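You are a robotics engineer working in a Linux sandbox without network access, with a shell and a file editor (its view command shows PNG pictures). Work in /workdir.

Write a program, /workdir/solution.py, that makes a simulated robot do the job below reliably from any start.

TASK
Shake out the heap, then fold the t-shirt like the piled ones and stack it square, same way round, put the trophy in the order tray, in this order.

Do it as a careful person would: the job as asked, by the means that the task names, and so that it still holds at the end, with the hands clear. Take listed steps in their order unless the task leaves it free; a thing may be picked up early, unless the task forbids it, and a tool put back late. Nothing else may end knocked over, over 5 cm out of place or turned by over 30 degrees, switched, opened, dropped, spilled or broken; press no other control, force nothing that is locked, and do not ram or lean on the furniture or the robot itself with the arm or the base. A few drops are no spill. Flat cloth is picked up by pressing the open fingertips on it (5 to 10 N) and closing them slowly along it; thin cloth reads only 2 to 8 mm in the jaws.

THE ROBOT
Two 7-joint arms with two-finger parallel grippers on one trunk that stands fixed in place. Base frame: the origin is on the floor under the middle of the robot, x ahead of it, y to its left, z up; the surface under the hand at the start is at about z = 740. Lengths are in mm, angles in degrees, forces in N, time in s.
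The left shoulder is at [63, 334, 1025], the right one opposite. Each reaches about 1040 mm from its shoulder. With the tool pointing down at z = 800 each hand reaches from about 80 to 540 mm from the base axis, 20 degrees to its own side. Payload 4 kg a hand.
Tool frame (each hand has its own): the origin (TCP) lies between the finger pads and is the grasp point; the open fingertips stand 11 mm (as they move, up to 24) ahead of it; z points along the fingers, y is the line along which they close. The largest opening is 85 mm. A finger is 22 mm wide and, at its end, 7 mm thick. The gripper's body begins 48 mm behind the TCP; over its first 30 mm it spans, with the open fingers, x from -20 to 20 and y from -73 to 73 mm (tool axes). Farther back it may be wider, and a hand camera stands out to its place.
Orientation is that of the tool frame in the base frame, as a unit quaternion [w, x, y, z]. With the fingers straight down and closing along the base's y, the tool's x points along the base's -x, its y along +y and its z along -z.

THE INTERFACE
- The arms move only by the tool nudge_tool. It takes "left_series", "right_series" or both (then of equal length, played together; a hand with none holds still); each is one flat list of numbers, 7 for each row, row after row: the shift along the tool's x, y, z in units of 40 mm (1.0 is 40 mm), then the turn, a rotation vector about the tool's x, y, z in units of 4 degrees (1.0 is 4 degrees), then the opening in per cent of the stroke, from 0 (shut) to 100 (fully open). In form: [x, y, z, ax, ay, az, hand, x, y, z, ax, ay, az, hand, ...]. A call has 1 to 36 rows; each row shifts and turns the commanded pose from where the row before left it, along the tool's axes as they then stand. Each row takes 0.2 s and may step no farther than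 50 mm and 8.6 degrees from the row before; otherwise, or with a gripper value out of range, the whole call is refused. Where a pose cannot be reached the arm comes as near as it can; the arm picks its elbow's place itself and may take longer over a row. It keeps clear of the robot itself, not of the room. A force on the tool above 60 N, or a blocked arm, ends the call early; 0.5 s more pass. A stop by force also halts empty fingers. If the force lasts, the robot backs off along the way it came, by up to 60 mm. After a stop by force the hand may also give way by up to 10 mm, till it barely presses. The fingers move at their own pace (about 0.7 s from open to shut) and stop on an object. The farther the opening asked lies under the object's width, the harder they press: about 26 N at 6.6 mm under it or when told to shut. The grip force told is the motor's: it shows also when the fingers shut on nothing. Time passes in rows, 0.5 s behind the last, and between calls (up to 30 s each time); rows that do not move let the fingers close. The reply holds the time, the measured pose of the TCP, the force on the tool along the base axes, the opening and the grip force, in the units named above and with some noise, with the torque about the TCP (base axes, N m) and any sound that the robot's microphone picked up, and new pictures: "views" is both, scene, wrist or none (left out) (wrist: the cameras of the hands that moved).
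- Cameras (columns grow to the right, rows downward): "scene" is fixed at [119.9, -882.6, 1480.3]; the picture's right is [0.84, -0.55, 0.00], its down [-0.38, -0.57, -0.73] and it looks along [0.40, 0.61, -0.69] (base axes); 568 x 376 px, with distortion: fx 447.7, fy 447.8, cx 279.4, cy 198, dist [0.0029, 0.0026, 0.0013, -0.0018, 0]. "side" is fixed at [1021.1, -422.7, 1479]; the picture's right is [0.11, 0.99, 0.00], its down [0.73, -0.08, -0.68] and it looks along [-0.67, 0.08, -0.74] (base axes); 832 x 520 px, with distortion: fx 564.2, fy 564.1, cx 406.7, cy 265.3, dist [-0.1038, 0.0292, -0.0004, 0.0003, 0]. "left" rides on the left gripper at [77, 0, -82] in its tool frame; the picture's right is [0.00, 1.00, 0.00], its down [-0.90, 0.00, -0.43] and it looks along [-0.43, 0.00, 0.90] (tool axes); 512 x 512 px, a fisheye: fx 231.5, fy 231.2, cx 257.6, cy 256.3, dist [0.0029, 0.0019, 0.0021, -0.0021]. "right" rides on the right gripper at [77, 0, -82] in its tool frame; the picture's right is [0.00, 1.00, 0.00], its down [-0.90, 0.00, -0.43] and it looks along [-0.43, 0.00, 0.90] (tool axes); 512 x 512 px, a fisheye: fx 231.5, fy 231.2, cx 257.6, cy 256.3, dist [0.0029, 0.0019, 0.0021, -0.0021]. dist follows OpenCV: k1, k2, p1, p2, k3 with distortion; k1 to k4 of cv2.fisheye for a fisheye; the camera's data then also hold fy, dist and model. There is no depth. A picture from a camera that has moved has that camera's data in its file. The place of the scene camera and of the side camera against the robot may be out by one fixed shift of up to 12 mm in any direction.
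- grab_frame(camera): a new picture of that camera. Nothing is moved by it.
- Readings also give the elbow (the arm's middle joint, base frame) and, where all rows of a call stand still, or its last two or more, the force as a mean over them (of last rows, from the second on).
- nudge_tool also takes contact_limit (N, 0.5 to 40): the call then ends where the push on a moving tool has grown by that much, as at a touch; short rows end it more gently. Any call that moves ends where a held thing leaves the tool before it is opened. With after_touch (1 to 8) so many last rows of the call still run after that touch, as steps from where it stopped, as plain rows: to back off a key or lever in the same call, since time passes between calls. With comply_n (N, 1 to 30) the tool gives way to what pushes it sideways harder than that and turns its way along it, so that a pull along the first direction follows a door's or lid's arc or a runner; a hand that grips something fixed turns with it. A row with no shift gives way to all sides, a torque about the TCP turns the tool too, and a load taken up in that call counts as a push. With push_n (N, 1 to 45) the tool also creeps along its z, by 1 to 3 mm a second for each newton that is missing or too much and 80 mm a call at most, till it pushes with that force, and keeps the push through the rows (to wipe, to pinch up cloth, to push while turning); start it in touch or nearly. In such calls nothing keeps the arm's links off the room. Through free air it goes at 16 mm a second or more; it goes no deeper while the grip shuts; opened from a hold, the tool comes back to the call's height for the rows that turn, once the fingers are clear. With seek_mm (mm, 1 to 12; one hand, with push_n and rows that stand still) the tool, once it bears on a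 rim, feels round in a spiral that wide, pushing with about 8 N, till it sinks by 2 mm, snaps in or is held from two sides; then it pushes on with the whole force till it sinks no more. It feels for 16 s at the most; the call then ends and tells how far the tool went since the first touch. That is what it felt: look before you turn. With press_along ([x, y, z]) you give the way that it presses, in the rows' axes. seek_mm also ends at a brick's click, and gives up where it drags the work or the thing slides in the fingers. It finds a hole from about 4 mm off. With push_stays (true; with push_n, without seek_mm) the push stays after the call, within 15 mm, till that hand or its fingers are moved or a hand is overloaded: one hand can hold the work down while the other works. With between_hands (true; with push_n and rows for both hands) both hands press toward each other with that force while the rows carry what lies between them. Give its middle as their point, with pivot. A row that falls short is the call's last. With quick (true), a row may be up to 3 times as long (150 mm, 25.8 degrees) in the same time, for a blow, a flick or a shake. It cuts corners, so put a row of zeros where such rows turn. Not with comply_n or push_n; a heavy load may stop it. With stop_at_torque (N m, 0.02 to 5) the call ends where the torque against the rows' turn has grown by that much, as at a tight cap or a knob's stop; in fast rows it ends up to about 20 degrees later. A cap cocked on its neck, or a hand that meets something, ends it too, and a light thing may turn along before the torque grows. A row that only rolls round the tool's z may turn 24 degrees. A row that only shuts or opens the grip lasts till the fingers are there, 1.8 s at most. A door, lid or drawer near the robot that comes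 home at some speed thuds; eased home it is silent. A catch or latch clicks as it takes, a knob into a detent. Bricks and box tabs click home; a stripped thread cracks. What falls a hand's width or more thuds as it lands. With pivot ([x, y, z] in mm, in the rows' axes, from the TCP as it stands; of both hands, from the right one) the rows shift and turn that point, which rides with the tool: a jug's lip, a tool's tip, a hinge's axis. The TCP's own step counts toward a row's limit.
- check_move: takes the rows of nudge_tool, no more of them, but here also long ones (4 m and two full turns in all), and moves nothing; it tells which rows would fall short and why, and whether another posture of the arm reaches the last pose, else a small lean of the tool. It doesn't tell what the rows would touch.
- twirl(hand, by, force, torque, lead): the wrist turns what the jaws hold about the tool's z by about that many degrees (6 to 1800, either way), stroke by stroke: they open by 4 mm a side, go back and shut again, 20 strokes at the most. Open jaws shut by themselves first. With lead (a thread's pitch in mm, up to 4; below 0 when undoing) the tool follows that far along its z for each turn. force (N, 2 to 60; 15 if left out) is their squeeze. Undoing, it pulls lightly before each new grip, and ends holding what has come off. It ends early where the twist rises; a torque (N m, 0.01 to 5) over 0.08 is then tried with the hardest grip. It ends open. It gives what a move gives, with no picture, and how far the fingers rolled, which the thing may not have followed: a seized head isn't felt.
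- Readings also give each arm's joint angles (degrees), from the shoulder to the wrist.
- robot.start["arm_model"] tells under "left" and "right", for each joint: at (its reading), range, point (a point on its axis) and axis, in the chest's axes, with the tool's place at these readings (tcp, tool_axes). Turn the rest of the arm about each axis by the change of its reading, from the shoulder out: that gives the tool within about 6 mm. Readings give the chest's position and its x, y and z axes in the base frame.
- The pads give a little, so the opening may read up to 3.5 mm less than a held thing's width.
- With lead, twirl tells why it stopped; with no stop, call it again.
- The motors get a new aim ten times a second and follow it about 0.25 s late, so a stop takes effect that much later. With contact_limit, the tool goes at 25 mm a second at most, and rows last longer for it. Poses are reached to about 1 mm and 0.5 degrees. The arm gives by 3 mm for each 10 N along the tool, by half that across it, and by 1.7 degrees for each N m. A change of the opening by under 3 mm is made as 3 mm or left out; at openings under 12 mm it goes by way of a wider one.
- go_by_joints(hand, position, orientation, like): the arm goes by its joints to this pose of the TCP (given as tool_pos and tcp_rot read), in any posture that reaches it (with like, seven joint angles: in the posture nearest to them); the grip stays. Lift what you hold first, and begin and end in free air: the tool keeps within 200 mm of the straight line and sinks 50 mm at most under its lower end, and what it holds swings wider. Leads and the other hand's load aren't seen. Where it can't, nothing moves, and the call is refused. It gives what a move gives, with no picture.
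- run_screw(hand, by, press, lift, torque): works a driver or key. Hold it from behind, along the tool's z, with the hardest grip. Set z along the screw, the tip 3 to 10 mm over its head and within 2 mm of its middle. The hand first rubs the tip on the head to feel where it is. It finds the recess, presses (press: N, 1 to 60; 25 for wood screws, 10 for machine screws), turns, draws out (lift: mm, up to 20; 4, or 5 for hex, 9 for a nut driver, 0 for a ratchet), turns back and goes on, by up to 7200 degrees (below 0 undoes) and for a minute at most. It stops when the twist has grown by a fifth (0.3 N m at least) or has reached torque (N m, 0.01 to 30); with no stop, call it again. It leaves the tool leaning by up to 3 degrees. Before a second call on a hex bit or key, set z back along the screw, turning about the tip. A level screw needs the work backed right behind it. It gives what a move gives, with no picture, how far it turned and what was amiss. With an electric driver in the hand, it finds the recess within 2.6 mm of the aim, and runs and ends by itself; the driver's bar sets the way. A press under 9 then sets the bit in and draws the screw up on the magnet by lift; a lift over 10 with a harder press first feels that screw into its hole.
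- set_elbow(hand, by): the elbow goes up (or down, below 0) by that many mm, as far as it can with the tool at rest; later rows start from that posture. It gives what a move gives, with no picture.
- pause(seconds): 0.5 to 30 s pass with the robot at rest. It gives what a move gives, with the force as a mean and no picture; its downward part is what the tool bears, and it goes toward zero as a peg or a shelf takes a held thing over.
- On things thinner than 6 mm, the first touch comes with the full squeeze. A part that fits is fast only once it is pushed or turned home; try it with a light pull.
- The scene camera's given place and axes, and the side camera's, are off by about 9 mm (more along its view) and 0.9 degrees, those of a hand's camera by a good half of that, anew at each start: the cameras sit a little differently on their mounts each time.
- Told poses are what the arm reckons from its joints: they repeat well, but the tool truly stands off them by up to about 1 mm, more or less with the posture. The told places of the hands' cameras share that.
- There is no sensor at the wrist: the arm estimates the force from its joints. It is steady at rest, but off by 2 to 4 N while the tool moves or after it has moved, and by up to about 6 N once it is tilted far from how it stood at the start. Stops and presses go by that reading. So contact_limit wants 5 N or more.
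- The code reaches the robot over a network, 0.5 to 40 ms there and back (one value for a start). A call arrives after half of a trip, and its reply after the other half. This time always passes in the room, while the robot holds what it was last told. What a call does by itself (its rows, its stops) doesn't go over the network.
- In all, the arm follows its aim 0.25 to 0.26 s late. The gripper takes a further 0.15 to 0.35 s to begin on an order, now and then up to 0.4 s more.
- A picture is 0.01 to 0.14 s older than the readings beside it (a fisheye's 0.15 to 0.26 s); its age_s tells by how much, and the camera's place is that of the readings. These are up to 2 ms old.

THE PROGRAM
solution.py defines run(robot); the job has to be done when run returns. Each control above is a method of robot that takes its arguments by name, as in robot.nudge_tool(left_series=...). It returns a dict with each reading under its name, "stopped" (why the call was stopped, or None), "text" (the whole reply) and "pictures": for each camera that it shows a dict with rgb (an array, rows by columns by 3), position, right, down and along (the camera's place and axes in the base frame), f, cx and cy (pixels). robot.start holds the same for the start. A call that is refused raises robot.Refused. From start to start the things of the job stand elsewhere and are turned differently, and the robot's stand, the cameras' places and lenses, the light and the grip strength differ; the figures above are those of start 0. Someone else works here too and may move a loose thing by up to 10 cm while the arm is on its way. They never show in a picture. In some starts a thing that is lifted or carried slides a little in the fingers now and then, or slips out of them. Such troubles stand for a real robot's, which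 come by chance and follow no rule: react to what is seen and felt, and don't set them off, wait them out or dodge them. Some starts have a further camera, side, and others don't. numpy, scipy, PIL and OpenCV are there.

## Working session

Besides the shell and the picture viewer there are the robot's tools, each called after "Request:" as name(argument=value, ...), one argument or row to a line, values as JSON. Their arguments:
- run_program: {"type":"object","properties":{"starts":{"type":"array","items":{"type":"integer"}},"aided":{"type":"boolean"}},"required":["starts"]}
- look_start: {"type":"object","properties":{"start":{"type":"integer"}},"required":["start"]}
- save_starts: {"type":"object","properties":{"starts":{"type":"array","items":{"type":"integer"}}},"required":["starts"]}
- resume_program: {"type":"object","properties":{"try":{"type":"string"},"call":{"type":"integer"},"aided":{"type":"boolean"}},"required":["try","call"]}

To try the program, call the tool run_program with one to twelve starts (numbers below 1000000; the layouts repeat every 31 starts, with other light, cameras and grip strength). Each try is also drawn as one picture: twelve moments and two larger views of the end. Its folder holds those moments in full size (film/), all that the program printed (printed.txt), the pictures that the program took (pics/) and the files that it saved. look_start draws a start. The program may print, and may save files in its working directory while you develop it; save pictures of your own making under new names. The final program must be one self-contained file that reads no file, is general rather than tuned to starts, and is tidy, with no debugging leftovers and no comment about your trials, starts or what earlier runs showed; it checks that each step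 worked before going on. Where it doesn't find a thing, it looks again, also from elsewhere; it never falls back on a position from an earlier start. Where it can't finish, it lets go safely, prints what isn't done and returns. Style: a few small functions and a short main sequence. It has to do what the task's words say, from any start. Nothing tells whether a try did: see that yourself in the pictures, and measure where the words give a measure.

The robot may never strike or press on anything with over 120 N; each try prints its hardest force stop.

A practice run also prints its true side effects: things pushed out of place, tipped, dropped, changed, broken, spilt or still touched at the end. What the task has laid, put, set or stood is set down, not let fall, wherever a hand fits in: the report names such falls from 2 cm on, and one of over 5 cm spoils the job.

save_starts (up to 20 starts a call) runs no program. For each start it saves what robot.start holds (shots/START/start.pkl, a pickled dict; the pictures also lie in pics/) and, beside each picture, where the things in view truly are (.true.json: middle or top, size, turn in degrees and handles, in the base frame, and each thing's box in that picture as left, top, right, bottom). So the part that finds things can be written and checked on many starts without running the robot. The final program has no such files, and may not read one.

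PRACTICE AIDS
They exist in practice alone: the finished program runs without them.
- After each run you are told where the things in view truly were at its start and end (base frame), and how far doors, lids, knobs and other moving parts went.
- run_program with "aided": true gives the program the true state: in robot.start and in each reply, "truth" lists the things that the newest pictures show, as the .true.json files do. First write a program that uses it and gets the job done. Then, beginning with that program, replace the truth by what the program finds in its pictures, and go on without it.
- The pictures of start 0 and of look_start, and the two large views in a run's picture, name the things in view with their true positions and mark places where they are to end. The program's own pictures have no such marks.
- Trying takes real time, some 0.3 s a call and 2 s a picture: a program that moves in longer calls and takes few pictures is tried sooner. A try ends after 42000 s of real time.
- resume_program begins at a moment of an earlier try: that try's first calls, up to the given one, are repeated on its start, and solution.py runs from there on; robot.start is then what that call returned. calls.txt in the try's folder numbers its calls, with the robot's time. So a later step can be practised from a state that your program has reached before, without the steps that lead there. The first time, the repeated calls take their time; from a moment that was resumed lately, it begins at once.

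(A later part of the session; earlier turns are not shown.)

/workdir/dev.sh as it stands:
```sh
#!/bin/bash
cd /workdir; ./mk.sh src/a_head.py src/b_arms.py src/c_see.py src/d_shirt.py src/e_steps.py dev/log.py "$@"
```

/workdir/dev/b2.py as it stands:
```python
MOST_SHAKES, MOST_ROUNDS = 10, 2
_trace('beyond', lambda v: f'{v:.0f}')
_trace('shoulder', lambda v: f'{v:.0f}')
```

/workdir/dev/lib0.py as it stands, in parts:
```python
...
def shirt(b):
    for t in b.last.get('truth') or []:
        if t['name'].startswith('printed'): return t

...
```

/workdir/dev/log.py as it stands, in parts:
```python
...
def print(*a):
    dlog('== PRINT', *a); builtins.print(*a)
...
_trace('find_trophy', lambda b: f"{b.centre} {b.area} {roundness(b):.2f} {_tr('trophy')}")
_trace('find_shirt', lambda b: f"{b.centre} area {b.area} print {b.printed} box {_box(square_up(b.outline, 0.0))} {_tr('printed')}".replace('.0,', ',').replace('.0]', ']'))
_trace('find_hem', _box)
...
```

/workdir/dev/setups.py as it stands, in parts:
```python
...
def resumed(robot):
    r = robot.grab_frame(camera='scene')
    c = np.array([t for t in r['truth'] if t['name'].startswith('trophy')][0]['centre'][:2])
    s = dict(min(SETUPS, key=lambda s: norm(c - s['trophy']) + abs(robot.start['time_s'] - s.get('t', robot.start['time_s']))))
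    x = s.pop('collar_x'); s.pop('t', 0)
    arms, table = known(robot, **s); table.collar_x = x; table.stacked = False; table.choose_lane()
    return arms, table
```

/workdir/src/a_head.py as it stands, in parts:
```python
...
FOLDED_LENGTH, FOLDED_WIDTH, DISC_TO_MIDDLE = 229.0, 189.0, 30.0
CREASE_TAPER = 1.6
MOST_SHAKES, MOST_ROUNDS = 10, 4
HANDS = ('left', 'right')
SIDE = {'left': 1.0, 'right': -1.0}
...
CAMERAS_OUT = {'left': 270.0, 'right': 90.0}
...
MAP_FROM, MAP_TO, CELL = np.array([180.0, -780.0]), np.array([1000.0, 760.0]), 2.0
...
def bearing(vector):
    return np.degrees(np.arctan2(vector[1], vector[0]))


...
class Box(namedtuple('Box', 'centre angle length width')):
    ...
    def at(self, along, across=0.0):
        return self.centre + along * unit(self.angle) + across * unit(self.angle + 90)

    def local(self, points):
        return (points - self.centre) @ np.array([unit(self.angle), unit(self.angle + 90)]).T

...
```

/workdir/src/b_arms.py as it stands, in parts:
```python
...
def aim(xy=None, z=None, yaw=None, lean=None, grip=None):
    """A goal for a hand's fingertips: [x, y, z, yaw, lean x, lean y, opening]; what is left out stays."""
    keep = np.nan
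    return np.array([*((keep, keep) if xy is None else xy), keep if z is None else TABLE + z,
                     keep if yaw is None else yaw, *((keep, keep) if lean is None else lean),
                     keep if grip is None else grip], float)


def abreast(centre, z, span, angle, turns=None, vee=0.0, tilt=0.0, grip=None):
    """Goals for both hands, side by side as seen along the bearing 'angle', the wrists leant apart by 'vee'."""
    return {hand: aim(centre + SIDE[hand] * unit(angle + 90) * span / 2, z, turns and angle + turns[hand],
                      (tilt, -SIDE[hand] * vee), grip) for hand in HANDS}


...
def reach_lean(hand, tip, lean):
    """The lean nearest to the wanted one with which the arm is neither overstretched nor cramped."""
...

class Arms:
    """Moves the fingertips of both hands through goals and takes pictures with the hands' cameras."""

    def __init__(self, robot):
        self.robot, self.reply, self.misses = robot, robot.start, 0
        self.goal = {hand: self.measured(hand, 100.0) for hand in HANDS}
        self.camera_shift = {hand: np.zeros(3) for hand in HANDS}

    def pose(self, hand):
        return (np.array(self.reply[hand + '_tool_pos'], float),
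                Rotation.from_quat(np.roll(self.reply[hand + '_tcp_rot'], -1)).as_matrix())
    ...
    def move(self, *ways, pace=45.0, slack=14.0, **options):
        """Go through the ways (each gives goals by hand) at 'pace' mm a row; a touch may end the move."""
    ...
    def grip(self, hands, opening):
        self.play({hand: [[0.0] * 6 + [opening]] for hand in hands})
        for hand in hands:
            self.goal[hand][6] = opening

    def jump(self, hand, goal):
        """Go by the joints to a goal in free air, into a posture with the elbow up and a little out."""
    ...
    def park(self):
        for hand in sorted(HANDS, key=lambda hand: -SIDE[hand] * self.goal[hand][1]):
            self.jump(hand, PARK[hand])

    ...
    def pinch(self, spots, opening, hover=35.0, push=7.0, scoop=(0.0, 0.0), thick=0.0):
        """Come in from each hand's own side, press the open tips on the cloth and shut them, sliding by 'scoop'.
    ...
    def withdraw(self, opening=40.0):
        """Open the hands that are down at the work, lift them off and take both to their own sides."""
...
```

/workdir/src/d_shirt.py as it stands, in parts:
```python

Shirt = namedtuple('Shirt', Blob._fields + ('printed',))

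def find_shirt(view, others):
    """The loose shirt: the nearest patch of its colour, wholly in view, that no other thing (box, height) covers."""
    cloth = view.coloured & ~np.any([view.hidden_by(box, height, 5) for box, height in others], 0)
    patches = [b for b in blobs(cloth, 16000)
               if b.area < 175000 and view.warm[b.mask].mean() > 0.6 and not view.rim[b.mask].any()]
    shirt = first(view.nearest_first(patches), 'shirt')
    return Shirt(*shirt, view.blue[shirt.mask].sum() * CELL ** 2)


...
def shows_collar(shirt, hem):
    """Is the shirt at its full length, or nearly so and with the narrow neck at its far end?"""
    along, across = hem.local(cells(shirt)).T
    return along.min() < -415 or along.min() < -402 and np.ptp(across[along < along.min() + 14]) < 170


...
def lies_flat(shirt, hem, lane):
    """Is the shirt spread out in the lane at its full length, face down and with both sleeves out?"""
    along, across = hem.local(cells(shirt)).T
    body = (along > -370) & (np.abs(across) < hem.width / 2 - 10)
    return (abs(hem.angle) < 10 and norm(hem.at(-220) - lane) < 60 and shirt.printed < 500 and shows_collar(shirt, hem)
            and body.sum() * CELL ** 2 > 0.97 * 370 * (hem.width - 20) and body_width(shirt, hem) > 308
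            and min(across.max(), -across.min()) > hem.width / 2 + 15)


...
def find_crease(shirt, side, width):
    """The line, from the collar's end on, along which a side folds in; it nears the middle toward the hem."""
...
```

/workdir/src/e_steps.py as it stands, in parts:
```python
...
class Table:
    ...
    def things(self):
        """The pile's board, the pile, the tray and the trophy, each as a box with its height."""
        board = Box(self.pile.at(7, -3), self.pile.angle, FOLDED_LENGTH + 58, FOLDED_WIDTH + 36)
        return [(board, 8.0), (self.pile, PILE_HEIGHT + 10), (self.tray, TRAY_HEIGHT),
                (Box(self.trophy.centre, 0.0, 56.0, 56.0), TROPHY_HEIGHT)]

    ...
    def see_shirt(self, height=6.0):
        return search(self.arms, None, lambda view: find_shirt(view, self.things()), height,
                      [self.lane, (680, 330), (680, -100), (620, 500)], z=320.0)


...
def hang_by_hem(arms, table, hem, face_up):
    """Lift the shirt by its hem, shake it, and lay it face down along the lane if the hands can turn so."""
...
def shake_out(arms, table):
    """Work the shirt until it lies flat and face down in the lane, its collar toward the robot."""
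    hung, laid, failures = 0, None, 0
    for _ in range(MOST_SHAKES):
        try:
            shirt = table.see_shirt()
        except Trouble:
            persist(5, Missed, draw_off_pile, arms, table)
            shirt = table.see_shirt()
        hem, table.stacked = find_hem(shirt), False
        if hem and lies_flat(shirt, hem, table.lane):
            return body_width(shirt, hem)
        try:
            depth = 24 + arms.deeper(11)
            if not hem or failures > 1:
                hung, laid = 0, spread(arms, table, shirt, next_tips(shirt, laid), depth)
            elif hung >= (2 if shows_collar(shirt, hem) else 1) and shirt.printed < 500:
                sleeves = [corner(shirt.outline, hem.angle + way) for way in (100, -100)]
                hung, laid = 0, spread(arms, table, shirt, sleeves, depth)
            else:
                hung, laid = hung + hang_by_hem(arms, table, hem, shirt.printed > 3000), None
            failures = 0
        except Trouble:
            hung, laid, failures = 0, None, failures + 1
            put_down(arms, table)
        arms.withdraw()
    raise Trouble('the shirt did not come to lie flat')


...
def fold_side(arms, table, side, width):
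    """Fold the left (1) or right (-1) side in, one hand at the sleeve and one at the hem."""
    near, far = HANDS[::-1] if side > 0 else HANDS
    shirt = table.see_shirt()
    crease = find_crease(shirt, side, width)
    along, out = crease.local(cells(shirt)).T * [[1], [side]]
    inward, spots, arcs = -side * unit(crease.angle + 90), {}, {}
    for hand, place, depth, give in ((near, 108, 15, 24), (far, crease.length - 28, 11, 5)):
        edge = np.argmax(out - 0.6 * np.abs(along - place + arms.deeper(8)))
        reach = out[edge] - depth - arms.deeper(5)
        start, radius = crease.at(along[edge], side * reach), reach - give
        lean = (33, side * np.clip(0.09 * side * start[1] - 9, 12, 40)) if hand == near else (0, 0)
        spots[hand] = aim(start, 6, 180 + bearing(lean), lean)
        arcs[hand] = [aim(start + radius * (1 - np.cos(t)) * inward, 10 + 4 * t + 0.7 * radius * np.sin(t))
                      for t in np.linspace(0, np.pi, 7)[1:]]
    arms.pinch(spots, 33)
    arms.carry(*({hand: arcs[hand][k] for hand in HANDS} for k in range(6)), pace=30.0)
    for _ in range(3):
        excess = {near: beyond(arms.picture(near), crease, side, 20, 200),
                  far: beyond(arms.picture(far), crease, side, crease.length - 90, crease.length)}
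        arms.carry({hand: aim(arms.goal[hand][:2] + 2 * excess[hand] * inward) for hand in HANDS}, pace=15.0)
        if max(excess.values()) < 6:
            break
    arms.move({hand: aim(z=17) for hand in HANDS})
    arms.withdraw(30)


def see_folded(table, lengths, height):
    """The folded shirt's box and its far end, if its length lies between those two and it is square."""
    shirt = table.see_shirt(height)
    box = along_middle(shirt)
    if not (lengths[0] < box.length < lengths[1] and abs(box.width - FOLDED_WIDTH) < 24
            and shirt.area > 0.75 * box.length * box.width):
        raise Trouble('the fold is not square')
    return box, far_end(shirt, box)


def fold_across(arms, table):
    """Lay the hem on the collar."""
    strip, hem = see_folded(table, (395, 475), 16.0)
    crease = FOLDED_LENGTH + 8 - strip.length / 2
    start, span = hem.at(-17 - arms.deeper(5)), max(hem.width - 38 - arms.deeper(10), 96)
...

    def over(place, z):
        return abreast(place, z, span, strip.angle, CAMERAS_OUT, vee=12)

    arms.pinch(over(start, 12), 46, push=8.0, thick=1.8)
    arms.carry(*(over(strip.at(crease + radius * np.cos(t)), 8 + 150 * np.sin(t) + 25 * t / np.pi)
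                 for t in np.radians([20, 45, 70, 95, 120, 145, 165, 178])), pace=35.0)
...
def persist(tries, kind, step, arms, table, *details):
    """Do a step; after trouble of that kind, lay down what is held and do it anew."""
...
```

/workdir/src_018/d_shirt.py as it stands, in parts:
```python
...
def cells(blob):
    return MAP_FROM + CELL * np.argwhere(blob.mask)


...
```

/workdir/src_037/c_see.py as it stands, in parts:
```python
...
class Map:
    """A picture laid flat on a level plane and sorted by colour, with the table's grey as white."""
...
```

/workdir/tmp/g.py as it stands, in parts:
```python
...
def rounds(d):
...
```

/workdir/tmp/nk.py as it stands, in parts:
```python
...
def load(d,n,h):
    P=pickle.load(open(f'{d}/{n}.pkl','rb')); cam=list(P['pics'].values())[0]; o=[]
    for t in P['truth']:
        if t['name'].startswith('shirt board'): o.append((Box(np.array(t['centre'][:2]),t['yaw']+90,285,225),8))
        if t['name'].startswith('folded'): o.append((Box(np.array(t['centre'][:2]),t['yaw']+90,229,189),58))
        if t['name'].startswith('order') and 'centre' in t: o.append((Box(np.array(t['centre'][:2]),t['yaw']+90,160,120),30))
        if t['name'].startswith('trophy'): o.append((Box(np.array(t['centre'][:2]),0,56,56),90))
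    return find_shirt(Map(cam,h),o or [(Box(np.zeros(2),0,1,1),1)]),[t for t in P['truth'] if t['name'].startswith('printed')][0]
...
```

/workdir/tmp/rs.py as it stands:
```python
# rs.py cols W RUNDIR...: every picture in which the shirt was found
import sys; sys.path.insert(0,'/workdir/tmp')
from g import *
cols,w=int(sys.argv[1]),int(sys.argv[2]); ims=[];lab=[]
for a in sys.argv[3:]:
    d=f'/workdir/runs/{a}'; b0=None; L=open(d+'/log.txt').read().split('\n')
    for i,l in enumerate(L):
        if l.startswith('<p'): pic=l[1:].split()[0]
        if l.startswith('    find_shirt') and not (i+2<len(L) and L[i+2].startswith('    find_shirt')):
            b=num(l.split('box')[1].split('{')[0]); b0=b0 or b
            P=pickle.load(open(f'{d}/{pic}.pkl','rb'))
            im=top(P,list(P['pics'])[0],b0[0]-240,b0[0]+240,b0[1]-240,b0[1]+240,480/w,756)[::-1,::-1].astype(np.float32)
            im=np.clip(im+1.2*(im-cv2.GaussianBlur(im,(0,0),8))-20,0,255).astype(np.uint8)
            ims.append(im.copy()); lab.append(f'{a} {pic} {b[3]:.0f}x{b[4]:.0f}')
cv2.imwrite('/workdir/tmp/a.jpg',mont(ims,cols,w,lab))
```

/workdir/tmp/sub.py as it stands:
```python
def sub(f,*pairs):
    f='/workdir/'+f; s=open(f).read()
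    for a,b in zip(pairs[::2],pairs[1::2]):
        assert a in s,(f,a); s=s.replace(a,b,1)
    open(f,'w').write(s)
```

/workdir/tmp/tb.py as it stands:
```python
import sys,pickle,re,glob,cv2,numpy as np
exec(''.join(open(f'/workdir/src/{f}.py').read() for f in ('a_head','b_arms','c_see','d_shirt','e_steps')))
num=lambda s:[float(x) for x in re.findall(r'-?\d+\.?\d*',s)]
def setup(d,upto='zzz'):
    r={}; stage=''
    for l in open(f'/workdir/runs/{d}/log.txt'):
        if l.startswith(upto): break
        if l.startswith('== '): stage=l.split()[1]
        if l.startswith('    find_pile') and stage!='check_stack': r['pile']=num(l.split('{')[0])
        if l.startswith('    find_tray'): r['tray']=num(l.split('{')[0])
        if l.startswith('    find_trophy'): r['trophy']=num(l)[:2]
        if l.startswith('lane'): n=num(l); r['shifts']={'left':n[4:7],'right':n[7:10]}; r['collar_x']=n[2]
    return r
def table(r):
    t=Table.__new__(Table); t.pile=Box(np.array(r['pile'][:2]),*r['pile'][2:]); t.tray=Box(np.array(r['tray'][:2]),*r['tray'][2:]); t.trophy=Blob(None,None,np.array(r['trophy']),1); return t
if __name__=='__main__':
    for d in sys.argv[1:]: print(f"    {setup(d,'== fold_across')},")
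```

View /workdir/tmp/a.jpg

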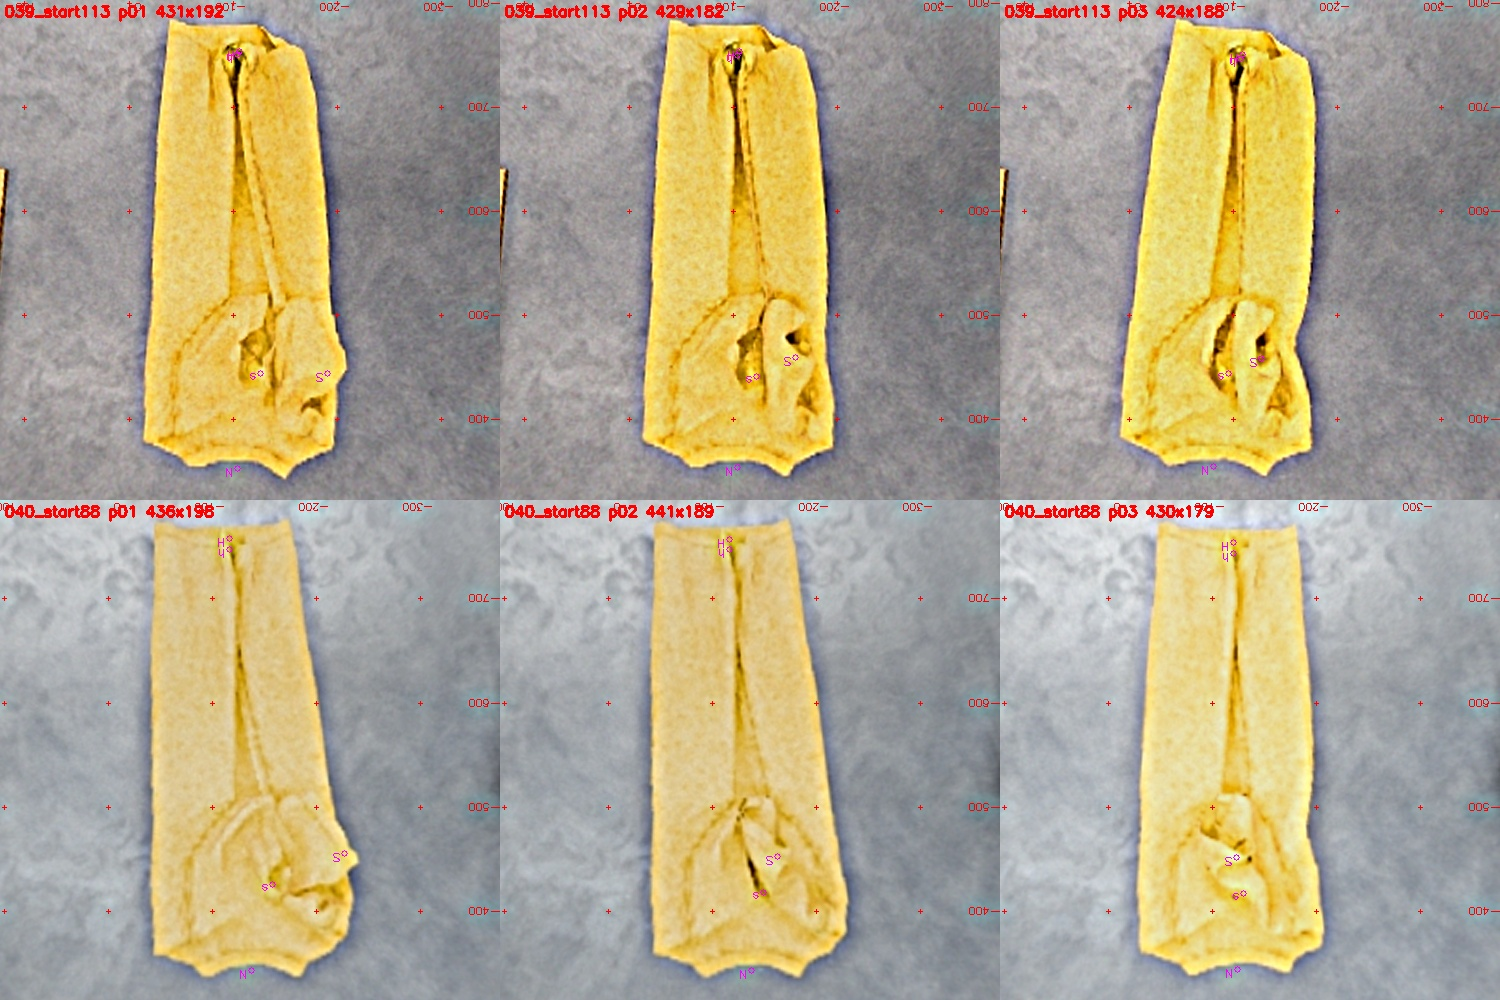

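```bash
cd /workdir && cp -r src src_038 && cat > tmp/ed11.py <<'E'
from sub import sub
sub('src/e_steps.py',
'''    arms.move({hand: aim(z=17) for hand in HANDS})
    arms.withdraw(30)
''', '''    arms.move({hand: aim(z=17) for hand in HANDS})
    arms.withdraw(30)
    if out.max() < SLEEVE_REACH:
        stroke_in(arms, far, crease)


def stroke_in(arms, hand, crease):
    """Stroke inward over the folded side, so that the tip of a doubled sleeve does not stand out."""
    def over(out, z):
        return aim(crease.at(125, SIDE[hand] * out), z, 180, (0, SIDE[hand] * 20), 0)

    arms.park()
    arms.jump(hand, over(30, 180))
    arms.grip([hand], 0)
    arms.move({hand: over(30, 16)})
    arms.move({hand: over(-10, 16)}, {hand: over(-65, 22)}, {hand: over(-85, 70)}, pace=14.0)
    arms.withdraw()
''',
'''    def over(place, z):
        return abreast(place, z, span, strip.angle, CAMERAS_OUT, vee=12)

    arms.pinch(over(start, 12), 46, push=8.0, thick=1.8)
''', '''    def over(place, z, vee=12):
        return abreast(place, z, span, strip.angle, CAMERAS_OUT, vee=vee)

    arms.pinch({hand: levelled(hand, spot) for hand, spot in over(start, 12, 18).items()}, 46, push=8.0, thick=1.8)
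''',
'''            elif hung >= (2 if shows_collar(shirt, hem) else 1) and shirt.printed < 500:
''', '''            elif hung >= (2 if shows_collar(shirt, hem) and hem.width > 298 else 1) and not shirt.face_up:
''',
'''hung, laid = hung + hang_by_hem(arms, table, hem, shirt.printed > 3000), None''',
'''hung, laid = hung + 1 if hang_by_hem(arms, table, hem, shirt.face_up) else 0, None''')
sub('src/d_shirt.py', "('printed',)", "('face_up',)", "view.blue[shirt.mask].sum() * CELL ** 2)", "view.blue[shirt.mask].sum() * CELL ** 2 > 500)",
"shirt.printed < 500", "not shirt.face_up")
sub('src/a_head.py', "CREASE_TAPER = 1.6", "CREASE_TAPER, SLEEVE_REACH = 1.6, 132.0")
sub('src/b_arms.py', '''

class Arms:''', '''

def levelled(hand, goal):
    """A leaning goal, turned so that both fingertips touch together."""
    lean = reach_lean(hand, goal[:3], goal[4:6])
    return np.array([*goal[:3], bearing(lean) % 360, *lean, goal[6]])


class Arms:''')
sub('dev/log.py', 'b.printed', 'b.face_up')
E
cd tmp && python3 ed11.py && cd .. && python3 - <<'E'
import sys; sys.path.insert(0,'/workdir/tmp')
from tb import *
from g import rounds
for d in sorted(glob.glob('/workdir/runs/03[78]_start*')):
    for r in rounds(d):
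        o=[]
        for k,side in (('fsR',-1),('fsL',1)):
            if k not in r: continue
            n=r[k][0]; P=pickle.load(open(f'{d}/{n}.pkl','rb')); t=table(setup(d.split('/')[-1],'<'+n+' '))
            b=find_shirt(Map(list(P['pics'].values())[0],6.),t.things()); cr=find_crease(b,side,320); al,out=cr.local(cells(b)).T*[[1],[side]]
            S=np.array([t for t in P['truth'] if t['name'].startswith('printed')][0]['own_corners'])[2:,:2]
            o.append(f'{out.max():.0f} {out[al<110].max():.0f} ({(cr.local(S)[:,1]*side).max():.0f})')
        print(d[-3:],*o,sep=' | ')
E
cat > dev/t1.py <<'E'
def run(robot):
    arms, table = resumed(robot)
    persist(2, Missed, fold_across, arms, table)
    table.see_shirt(18.0)
E
./dev.sh dev/res.py dev/setups.py dev/t1.py
```

```text
101 | 108 103 (50) | 133 120 (95)
102 | 118 114 (80) | 116 85 (102)
114 | 114 108 (70) | 112 109 (93)
t87 | 116 106 (66) | 130 121 (94)
t87 | 111 111 (73) | 114 112 (86)
t88 | 119 101 (64) | 153 153 (144)
t88 | 109 109 (79) | 111 106 (100)
t89 | 108 101 (60) | 147 147 (127)
t90 | 110 110 (76) | 152 150 (143)
t91 | 117 114 (90) | 118 106 (68)
t96 | 101 101 (60) | 129 122 (97)
t96 | 111 111 (74) | 135 135 (115)
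t97 | 112 110 (75) | 141 141 (130)
t98 | 111 109 (77) | 144 125 (130)
t99 | 105 97 (82) | 156 156 (145)
103 | 123 120 (91) | 132 119 (95)
104 | 110 104 (62) | 151 151 (135)
106 | 110 107 (66) | 132 119 (96)
107 | 99 98 (60) | 123 108 (68)
108 | 108 108 (69) | 115 115 (91)
109 | 111 109 (84) | 131 122 (88)
109 | 106 104 (85) | 153 153 (146)
110 | 109 108 (78) | 138 138 (122)
111 | 108 101 (64) | 147 141 (145)
112 | 124 115 (87) | 136 136 (121)
113 | 110 95 (41) | 138 138 (123)
115 | 99 98 (55) | 132 125 (112)
115 | 115 115 (97) | 127 127 (104)
116 | 119 116 (85) | 116 113 (81)
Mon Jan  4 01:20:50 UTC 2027
```

Request:
resume_program(
  try="038_start109",
  call=131,
  aided=true,
)

```text
start 109: the program ran to its end; ended at 360 s after 20 calls; force stops 0; side effects: none; picture: runs/041_start109/film.png
truly, at the start (base frame, mm): printed yellow t-shirt middle [557.0, -149.0, 772.0], its own corners (two of the hem, then the upper outer ends) [[636.0, -145.0, 741.0], [564.0, -154.0, 741.0], [508.0, -51.0, 741.0], [612.0, -226.0, 741.0]], the middle of its top edge [473.0, -127.0, 745.0], 20% lying open; trophy middle [444.0, -519.0, 785.0], turned 162.0 degrees; order tray top [604.0, -468.0, 744.0], turned -66.0 degrees; order tray middle [604.0, -468.0, 755.0], turned -66.0 degrees; folded yellow t-shirt middle [505.0, 162.0, 777.0], turned -95.0 degrees; folded yellow t-shirt middle [514.0, 149.0, 756.0], turned -98.0 degrees; shirt board middle [511.0, 158.0, 743.0], turned -97.0 degrees
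truly, at the end (base frame, mm): printed yellow t-shirt middle [474.0, -192.0, 754.0], its own corners (two of the hem, then the upper outer ends) [[356.0, -166.0, 745.0], [372.0, -199.0, 745.0], [477.0, -253.0, 757.0], [476.0, -177.0, 755.0]], the middle of its top edge [370.0, -191.0, 742.0], 25% lying open; trophy middle [444.0, -519.0, 785.0], turned 162.0 degrees; order tray top [604.0, -468.0, 744.0], turned -66.0 degrees
```

```bash
cd /workdir; cut -c1-220 runs/041_start109/log.txt; python3 tmp/rs.py 3 450 041_start109
```

```text
lane [ 552. -190.] collar_x 330.0 left_end -40 shift {'left': array([  1.,  -2., -14.]), 'right': array([ 6.,  2., -4.])}
lane [ 558. -191.] collar_x 336.0 left_end -41 shift {'left': array([  1.,  -2., -14.]), 'right': array([ 6.,  2., -4.])}
== fold_across
<p01 right t=315.1 real=1004>
    find_shirt [ 561. -192.] area 70080.0 print False box [ 565. -194.] -2.3 430x183 {'centre': [550, -193, 748], 'top_z': 774, 'own_corners': [[774, -175, 763], [758, -204, 761], [461, -253, 760], [459, -173, 755]], 'ne
[pinch 7r] t=333.9 real=1024  | l [762,-142,18] F[0,0,2] w39.7 J[23,76,-18,32,-2,49,-139] | r [759,-251,15] F[3,1,1] w39.1 J[-4,71,-8,36,-11,74,-85]
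[pinch 5r] t=337.6 real=1068  | l [766,-151,10] F[-1,2,9] w3.5 J[24,78,-18,30,-3,49,-139] | r [761,-249,8] F[1,-2,8] w3.5 J[-4,72,-8,35,-11,73,-85]
[_staged_carry 21r] t=342.4 real=1130  | l [414,-132,35] F[0,-1,2] w3.5 J[39,47,-16,87,6,38,-142] | r [408,-242,33] F[2,0,2] w3.5 J[-5,32,-10,124,-15,25,-82]
[grip 1r] t=343.7 real=1147  | l [413,-132,34] F[-1,-1,1] w25.5 J[39,48,-16,87,6,38,-142] | r [409,-242,33] F[2,0,1] w25.5 J[-4,32,-10,124,-15,25,-82]
[withdraw 6r] t=346.2 real=1164  | l [413,-23,180] F[1,-1,2] w85.3 J[26,27,-19,94,0,52,-131] | r [410,-354,179] F[2,0,-1] w85.3 J[-20,15,-6,111,-12,57,-71]
<p02 right t=357.8 real=1173>
    find_shirt [ 468. -191.] area 36360.0 print False box [ 466. -189.] 1.4 216x185 {'centre': [474, -192, 754], 'top_z': 777, 'own_corners': [[356, -166, 745], [372, -199, 745], [477, -253, 757], [476, -177, 755]], 'nec
<p03 right t=360.4 real=1176>
    find_shirt [ 467. -191.] area 36532.0 print False box [ 465. -188.] 2.4 215x185 {'centre': [474, -192, 754], 'top_z': 777, 'own_corners': [[356, -166, 745], [372, -199, 745], [477, -253, 757], [476, -177, 755]], 'nec
```

View /workdir/tmp/a.jpg

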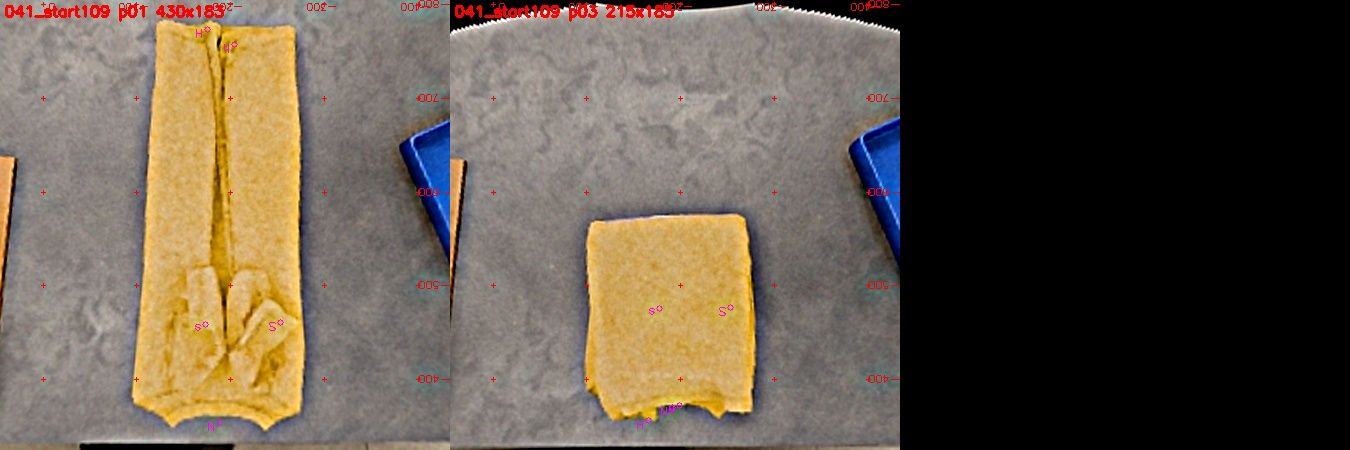

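```bash
cd /workdir && sed -i 's/SLEEVE_REACH = 1.6, 132.0/SLEEVE_REACH = 1.6, 126.0/' src/a_head.py && echo "_trace('stroke_in')" >> dev/b2.py && ./dev.sh dev/b2.py
```

```text
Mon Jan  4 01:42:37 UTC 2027
```

Request:
run_program(
  starts=[118,119,120,121,122,123,126,127,128,129,130,145],
  aided=true,
)

```text
start 118: the program ran to its end; ended at 483 s after 205 calls; force stops 0; side effects: none; picture: runs/042_start118/film.png
truly, at the start (base frame, mm): printed yellow t-shirt middle [507.0, -149.0, 772.0], its own corners (two of the hem, then the upper outer ends) [[586.0, -145.0, 741.0], [514.0, -154.0, 741.0], [458.0, -51.0, 741.0], [562.0, -226.0, 741.0]], the middle of its top edge [423.0, -127.0, 745.0], 20% lying open; trophy middle [356.0, -535.0, 785.0], turned -177.0 degrees; order tray top [576.0, -482.0, 744.0], turned -90.0 degrees; order tray middle [576.0, -482.0, 755.0], turned -90.0 degrees
truly, at the end (base frame, mm): printed yellow t-shirt middle [462.0, 258.0, 802.0], its own corners (two of the hem, then the upper outer ends) [[574.0, 285.0, 800.0], [550.0, 199.0, 796.0], [476.0, 187.0, 801.0], [470.0, 270.0, 796.0]], the middle of its top edge [570.0, 250.0, 797.0], 26% lying open; trophy middle [574.0, -480.0, 789.0], turned -177.0 degrees; order tray top [576.0, -482.0, 744.0], turned -90.0 degrees; folded yellow t-shirt middle [469.0, 256.0, 777.0], turned -100.0 degrees; folded yellow t-shirt middle [477.0, 242.0, 756.0], turned -103.0 degrees; shirt board middle [475.0, 252.0, 743.0], turned -101.0 degrees; order tray middle [576.0, -482.0, 755.0], turned -90.0 degrees

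start 119: the program ran to its end; ended at 524 s after 218 calls; force stops 0; side effects: none; picture: runs/042_start119/film.png
truly, at the start (base frame, mm): printed yellow t-shirt middle [513.0, -131.0, 772.0], its own corners (two of the hem, then the upper outer ends) [[434.0, -135.0, 741.0], [506.0, -126.0, 741.0], [562.0, -229.0, 741.0], [458.0, -54.0, 741.0]], the middle of its top edge [597.0, -153.0, 745.0], 21% lying open; trophy middle [394.0, -521.0, 785.0], turned 13.0 degrees; order tray top [571.0, -464.0, 744.0], turned -104.0 degrees; order tray middle [571.0, -464.0, 755.0], turned -104.0 degrees
truly, at the end (base frame, mm): printed yellow t-shirt middle [442.0, 267.0, 805.0], its own corners (two of the hem, then the upper outer ends) [[533.0, 303.0, 796.0], [513.0, 256.0, 793.0], [463.0, 215.0, 809.0], [462.0, 275.0, 802.0]], the middle of its top edge [555.0, 303.0, 789.0], 26% lying open; trophy middle [564.0, -466.0, 789.0], turned 13.0 degrees; order tray top [571.0, -464.0, 744.0], turned -104.0 degrees; folded yellow t-shirt middle [467.0, 272.0, 777.0], turned -77.0 degrees; folded yellow t-shirt middle [480.0, 273.0, 756.0], turned -80.0 degrees; order tray middle [571.0, -464.0, 755.0], turned -104.0 degrees; shirt board middle [474.0, 270.0, 743.0], turned -78.0 degrees
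Trying again: a pinch caught too little cloth

start 120: the program ran to its end; ended at 479 s after 207 calls; force stops 1, the hardest at 60 N; side effects: none; picture: runs/042_start120/film.png
truly, at the start (base frame, mm): printed yellow t-shirt middle [513.0, -81.0, 772.0], its own corners (two of the hem, then the upper outer ends) [[434.0, -85.0, 741.0], [506.0, -76.0, 741.0], [562.0, -179.0, 741.0], [458.0, -4.0, 741.0]], the middle of its top edge [597.0, -103.0, 745.0], 21% lying open; trophy middle [365.0, -468.0, 785.0], turned 145.0 degrees; order tray top [552.0, -419.0, 744.0], turned -81.0 degrees; order tray middle [552.0, -419.0, 755.0], turned -81.0 degrees
truly, at the end (base frame, mm): printed yellow t-shirt middle [486.0, 354.0, 801.0], its own corners (two of the hem, then the upper outer ends) [[584.0, 410.0, 798.0], [586.0, 321.0, 795.0], [486.0, 316.0, 803.0], [529.0, 353.0, 797.0]], the middle of its top edge [597.0, 355.0, 789.0], 28% lying open; trophy middle [544.0, -420.0, 789.0], turned 145.0 degrees; order tray top [552.0, -419.0, 744.0], turned -81.0 degrees; folded yellow t-shirt middle [493.0, 353.0, 777.0], turned -87.0 degrees; folded yellow t-shirt middle [505.0, 347.0, 756.0], turned -90.0 degrees; order tray middle [552.0, -419.0, 755.0], turned -81.0 degrees; shirt board middle [500.0, 350.0, 743.0], turned -89.0 degrees

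start 121: the program ran to its end; ended at 485 s after 205 calls; force stops 0; side effects: none; picture: runs/042_start121/film.png
truly, at the start (base frame, mm): printed yellow t-shirt middle [513.0, -81.0, 772.0], its own corners (two of the hem, then the upper outer ends) [[434.0, -85.0, 741.0], [506.0, -76.0, 741.0], [562.0, -179.0, 741.0], [458.0, -4.0, 741.0]], the middle of its top edge [597.0, -103.0, 745.0], 21% lying open; trophy middle [454.0, -440.0, 785.0], turned -33.0 degrees; order tray top [630.0, -412.0, 744.0], turned -124.0 degrees; order tray middle [630.0, -412.0, 755.0], turned -124.0 degrees; folded yellow t-shirt middle [433.0, 203.0, 777.0], turned -87.0 degrees; folded yellow t-shirt middle [445.0, 197.0, 756.0], turned -90.0 degrees; shirt board middle [440.0, 200.0, 743.0], turned -89.0 degrees
truly, at the end (base frame, mm): printed yellow t-shirt middle [422.0, 204.0, 801.0], its own corners (two of the hem, then the upper outer ends) [[525.0, 265.0, 797.0], [520.0, 175.0, 796.0], [451.0, 133.0, 799.0], [425.0, 210.0, 799.0]], the middle of its top edge [540.0, 214.0, 792.0], 27% lying open; trophy middle [627.0, -414.0, 789.0], turned -34.0 degrees; order tray top [630.0, -412.0, 744.0], turned -124.0 degrees; folded yellow t-shirt middle [433.0, 203.0, 777.0], turned -87.0 degrees; folded yellow t-shirt middle [445.0, 197.0, 756.0], turned -90.0 degrees; shirt board middle [440.0, 200.0, 743.0], turned -89.0 degrees; order tray middle [630.0, -412.0, 755.0], turned -124.0 degrees

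start 122: the program ran to its end; ended at 479 s after 214 calls; force stops 0; side effects: none; picture: runs/042_start122/film.png
truly, at the start (base frame, mm): printed yellow t-shirt middle [507.0, -99.0, 772.0], its own corners (two of the hem, then the upper outer ends) [[586.0, -95.0, 741.0], [514.0, -104.0, 741.0], [458.0, -1.0, 741.0], [562.0, -176.0, 741.0]], the middle of its top edge [423.0, -77.0, 745.0], 20% lying open; trophy middle [337.0, -498.0, 785.0], turned 25.0 degrees; order tray top [617.0, -442.0, 744.0], turned -85.0 degrees; order tray middle [617.0, -442.0, 755.0], turned -85.0 degrees; folded yellow t-shirt middle [526.0, 299.0, 777.0], turned -89.0 degrees; folded yellow t-shirt middle [537.0, 292.0, 756.0], turned -92.0 degrees; shirt board middle [533.0, 296.0, 743.0], turned -90.0 degrees
truly, at the end (base frame, mm): printed yellow t-shirt middle [519.0, 301.0, 803.0], its own corners (two of the hem, then the upper outer ends) [[620.0, 340.0, 793.0], [615.0, 282.0, 797.0], [562.0, 251.0, 812.0], [524.0, 332.0, 798.0]], the middle of its top edge [630.0, 307.0, 789.0], 26% lying open; trophy middle [613.0, -444.0, 789.0], turned 25.0 degrees; order tray top [617.0, -442.0, 744.0], turned -85.0 degrees; folded yellow t-shirt middle [526.0, 299.0, 777.0], turned -89.0 degrees; folded yellow t-shirt middle [537.0, 292.0, 756.0], turned -92.0 degrees; shirt board middle [533.0, 296.0, 743.0], turned -90.0 degrees; order tray middle [617.0, -442.0, 755.0], turned -85.0 degrees

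start 123: the program ran to its end; ended at 510 s after 229 calls; force stops 0; side effects: none; picture: runs/042_start123/film.png
truly, at the start (base frame, mm): printed yellow t-shirt middle [568.0, 416.0, 772.0], its own corners (two of the hem, then the upper outer ends) [[573.0, 337.0, 741.0], [564.0, 409.0, 741.0], [666.0, 467.0, 741.0], [492.0, 360.0, 741.0]], the middle of its top edge [589.0, 500.0, 745.0], 21% lying open; trophy middle [307.0, -450.0, 785.0], turned -153.0 degrees; order tray top [566.0, -497.0, 744.0], turned -116.0 degrees; folded yellow t-shirt middle [403.0, 168.0, 777.0], turned -95.0 degrees; folded yellow t-shirt middle [412.0, 154.0, 756.0], turned -98.0 degrees; shirt board middle [409.0, 164.0, 743.0], turned -97.0 degrees
truly, at the end (base frame, mm): printed yellow t-shirt middle [403.0, 172.0, 801.0], its own corners (two of the hem, then the upper outer ends) [[509.0, 230.0, 792.0], [492.0, 123.0, 795.0], [429.0, 114.0, 801.0], [418.0, 202.0, 798.0]], the middle of its top edge [511.0, 159.0, 789.0], 28% lying open; trophy middle [562.0, -496.0, 789.0], turned -152.0 degrees; order tray top [566.0, -497.0, 744.0], turned -116.0 degrees; folded yellow t-shirt middle [403.0, 168.0, 777.0], turned -95.0 degrees; folded yellow t-shirt middle [412.0, 154.0, 756.0], turned -98.0 degrees; shirt board middle [409.0, 164.0, 743.0], turned -97.0 degrees; order tray middle [566.0, -497.0, 755.0], turned -116.0 degrees

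start 126: the program ran to its end; ended at 474 s after 208 calls; force stops 0; side effects: none; picture: runs/042_start126/film.png
truly, at the start (base frame, mm): printed yellow t-shirt middle [457.0, -99.0, 772.0], its own corners (two of the hem, then the upper outer ends) [[536.0, -95.0, 741.0], [464.0, -104.0, 741.0], [408.0, -1.0, 741.0], [512.0, -176.0, 741.0]], the middle of its top edge [373.0, -77.0, 745.0], 20% lying open; trophy middle [320.0, -508.0, 785.0], turned -67.0 degrees; order tray top [501.0, -419.0, 744.0], turned -96.0 degrees; order tray middle [501.0, -419.0, 755.0], turned -96.0 degrees; folded yellow t-shirt middle [437.0, 174.0, 777.0], turned -86.0 degrees; folded yellow t-shirt middle [450.0, 170.0, 756.0], turned -88.0 degrees; shirt board middle [444.0, 171.0, 743.0], turned -87.0 degrees
truly, at the end (base frame, mm): printed yellow t-shirt middle [425.0, 183.0, 801.0], its own corners (two of the hem, then the upper outer ends) [[531.0, 227.0, 795.0], [522.0, 173.0, 798.0], [445.0, 201.0, 808.0], [415.0, 242.0, 809.0]], the middle of its top edge [531.0, 197.0, 795.0], 27% lying open; trophy middle [493.0, -420.0, 789.0], turned -67.0 degrees; order tray top [501.0, -420.0, 744.0], turned -96.0 degrees; folded yellow t-shirt middle [437.0, 174.0, 777.0], turned -86.0 degrees; order tray middle [501.0, -420.0, 755.0], turned -96.0 degrees; folded yellow t-shirt middle [450.0, 170.0, 756.0], turned -88.0 degrees; shirt board middle [444.0, 171.0, 743.0], turned -87.0 degrees

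start 127: the program ran to its end; ended at 504 s after 216 calls; force stops 0; side effects: none; picture: runs/042_start127/film.png
truly, at the start (base frame, mm): printed yellow t-shirt middle [507.0, -99.0, 772.0], its own corners (two of the hem, then the upper outer ends) [[586.0, -95.0, 741.0], [514.0, -104.0, 741.0], [458.0, -1.0, 741.0], [562.0, -176.0, 741.0]], the middle of its top edge [423.0, -77.0, 745.0], 20% lying open; trophy middle [354.0, -457.0, 785.0], turned -16.0 degrees; order tray top [592.0, -491.0, 744.0], turned -104.0 degrees; order tray middle [592.0, -491.0, 755.0], turned -104.0 degrees; folded yellow t-shirt middle [511.0, 204.0, 777.0], turned -81.0 degrees; folded yellow t-shirt middle [525.0, 204.0, 756.0], turned -84.0 degrees; shirt board middle [519.0, 202.0, 743.0], turned -82.0 degrees
truly, at the end (base frame, mm): printed yellow t-shirt middle [509.0, 202.0, 802.0], its own corners (two of the hem, then the upper outer ends) [[588.0, 260.0, 795.0], [597.0, 183.0, 793.0], [564.0, 154.0, 803.0], [513.0, 233.0, 809.0]], the middle of its top edge [625.0, 217.0, 787.0], 27% lying open; trophy middle [591.0, -490.0, 789.0], turned -16.0 degrees; order tray top [592.0, -491.0, 744.0], turned -104.0 degrees; folded yellow t-shirt middle [511.0, 204.0, 777.0], turned -81.0 degrees; folded yellow t-shirt middle [525.0, 204.0, 756.0], turned -84.0 degrees; shirt board middle [519.0, 202.0, 743.0], turned -82.0 degrees; order tray middle [592.0, -491.0, 755.0], turned -104.0 degrees

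start 128: the program ran to its end; ended at 978 s after 374 calls; force stops 0; side effects: none; picture: runs/042_start128/film.png
truly, at the start (base frame, mm): printed yellow t-shirt middle [513.0, -81.0, 772.0], its own corners (two of the hem, then the upper outer ends) [[434.0, -85.0, 741.0], [506.0, -76.0, 741.0], [562.0, -179.0, 741.0], [458.0, -4.0, 741.0]], the middle of its top edge [597.0, -103.0, 745.0], 21% lying open; trophy middle [334.0, -435.0, 785.0], turned 117.0 degrees; order tray top [561.0, -417.0, 744.0], turned -55.0 degrees; order tray middle [561.0, -417.0, 755.0], turned -55.0 degrees; folded yellow t-shirt middle [530.0, 307.0, 777.0], turned -115.0 degrees; folded yellow t-shirt middle [535.0, 301.0, 756.0], turned -118.0 degrees; shirt board middle [535.0, 301.0, 743.0], turned -117.0 degrees
truly, at the end (base frame, mm): printed yellow t-shirt middle [559.0, -126.0, 746.0], its own corners (two of the hem, then the upper outer ends) [[761.0, 53.0, 743.0], [737.0, -241.0, 746.0], [543.0, -287.0, 748.0], [454.0, 36.0, 741.0]], the middle of its top edge [363.0, -164.0, 742.0], 82% lying open; trophy middle [334.0, -435.0, 785.0], turned 117.0 degrees; order tray top [561.0, -417.0, 744.0], turned -55.0 degrees; folded yellow t-shirt middle [530.0, 307.0, 777.0], turned -115.0 degrees; folded yellow t-shirt middle [535.0, 301.0, 756.0], turned -118.0 degrees; order tray middle [561.0, -417.0, 755.0], turned -55.0 degrees; shirt board middle [535.0, 301.0, 743.0], turned -116.0 degrees
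Trying again: the shirt does not lie square on the pile
Not done: fold and stack the t-shirt; put the trophy in the order tray (the shirt did not come to lie flat)

start 129: the program ran to its end; ended at 490 s after 207 calls; force stops 0; side effects: none; picture: runs/042_start129/film.png
truly, at the start (base frame, mm): printed yellow t-shirt middle [463.0, -131.0, 772.0], its own corners (two of the hem, then the upper outer ends) [[384.0, -135.0, 741.0], [456.0, -126.0, 741.0], [512.0, -229.0, 741.0], [408.0, -54.0, 741.0]], the middle of its top edge [547.0, -153.0, 745.0], 21% lying open; trophy middle [386.0, -457.0, 785.0], turned 131.0 degrees; order tray top [550.0, -462.0, 744.0], turned -90.0 degrees; order tray middle [550.0, -462.0, 755.0], turned -90.0 degrees
truly, at the end (base frame, mm): printed yellow t-shirt middle [395.0, 286.0, 803.0], its own corners (two of the hem, then the upper outer ends) [[511.0, 298.0, 796.0], [481.0, 212.0, 793.0], [398.0, 216.0, 807.0], [407.0, 262.0, 795.0]], the middle of its top edge [505.0, 272.0, 798.0], 26% lying open; trophy middle [547.0, -460.0, 789.0], turned 131.0 degrees; order tray top [550.0, -462.0, 744.0], turned -90.0 degrees; folded yellow t-shirt middle [407.0, 283.0, 777.0], turned -103.0 degrees; folded yellow t-shirt middle [415.0, 271.0, 756.0], turned -105.0 degrees; order tray middle [550.0, -462.0, 755.0], turned -90.0 degrees; shirt board middle [413.0, 278.0, 743.0], turned -104.0 degrees

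start 130: the program ran to its end; ended at 526 s after 230 calls; force stops 0; side effects: none; picture: runs/042_start130/film.png
truly, at the start (base frame, mm): printed yellow t-shirt middle [513.0, -181.0, 772.0], its own corners (two of the hem, then the upper outer ends) [[434.0, -185.0, 741.0], [506.0, -176.0, 741.0], [562.0, -279.0, 741.0], [458.0, -104.0, 741.0]], the middle of its top edge [597.0, -203.0, 745.0], 21% lying open; trophy middle [370.0, -516.0, 785.0], turned -170.0 degrees; order tray top [585.0, -537.0, 744.0], turned -66.0 degrees; order tray middle [585.0, -537.0, 755.0], turned -66.0 degrees; folded yellow t-shirt middle [479.0, 150.0, 777.0], turned -79.0 degrees; folded yellow t-shirt middle [493.0, 151.0, 756.0], turned -81.0 degrees; shirt board middle [486.0, 148.0, 743.0], turned -80.0 degrees
truly, at the end (base frame, mm): printed yellow t-shirt middle [470.0, 150.0, 800.0], its own corners (two of the hem, then the upper outer ends) [[556.0, 259.0, 793.0], [573.0, 125.0, 799.0], [500.0, 119.0, 796.0], [516.0, 154.0, 793.0]], the middle of its top edge [578.0, 183.0, 789.0], 29% lying open; trophy middle [583.0, -538.0, 789.0], turned -170.0 degrees; order tray top [585.0, -537.0, 744.0], turned -66.0 degrees; folded yellow t-shirt middle [479.0, 150.0, 777.0], turned -79.0 degrees; folded yellow t-shirt middle [492.0, 151.0, 756.0], turned -81.0 degrees; shirt board middle [486.0, 148.0, 743.0], turned -80.0 degrees; order tray middle [585.0, -537.0, 755.0], turned -66.0 degrees
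Trying again: a pinch caught too little cloth

start 145: the program ran to its end; ended at 482 s after 213 calls; force stops 0; side effects: none; picture: runs/042_start145/film.png
truly, at the start (base frame, mm): printed yellow t-shirt middle [463.0, -131.0, 772.0], its own corners (two of the hem, then the upper outer ends) [[384.0, -135.0, 741.0], [456.0, -126.0, 741.0], [512.0, -229.0, 741.0], [408.0, -54.0, 741.0]], the middle of its top edge [547.0, -153.0, 745.0], 21% lying open; trophy middle [400.0, -490.0, 785.0], turned 30.0 degrees; order tray top [573.0, -462.0, 744.0], turned -90.0 degrees; folded yellow t-shirt middle [460.0, 147.0, 777.0], turned -97.0 degrees; folded yellow t-shirt middle [469.0, 131.0, 756.0], turned -100.0 degrees; shirt board middle [467.0, 142.0, 743.0], turned -99.0 degrees; order tray middle [573.0, -462.0, 755.0], turned -90.0 degrees
truly, at the end (base frame, mm): printed yellow t-shirt middle [449.0, 155.0, 800.0], its own corners (two of the hem, then the upper outer ends) [[570.0, 223.0, 796.0], [546.0, 107.0, 799.0], [448.0, 112.0, 799.0], [496.0, 174.0, 798.0]], the middle of its top edge [560.0, 139.0, 794.0], 28% lying open; trophy middle [570.0, -464.0, 789.0], turned 31.0 degrees; order tray top [573.0, -462.0, 744.0], turned -90.0 degrees; folded yellow t-shirt middle [460.0, 147.0, 777.0], turned -97.0 degrees; folded yellow t-shirt middle [469.0, 131.0, 756.0], turned -100.0 degrees; order tray middle [573.0, -462.0, 755.0], turned -90.0 degrees; shirt board middle [467.0, 142.0, 743.0], turned -99.0 degrees
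```

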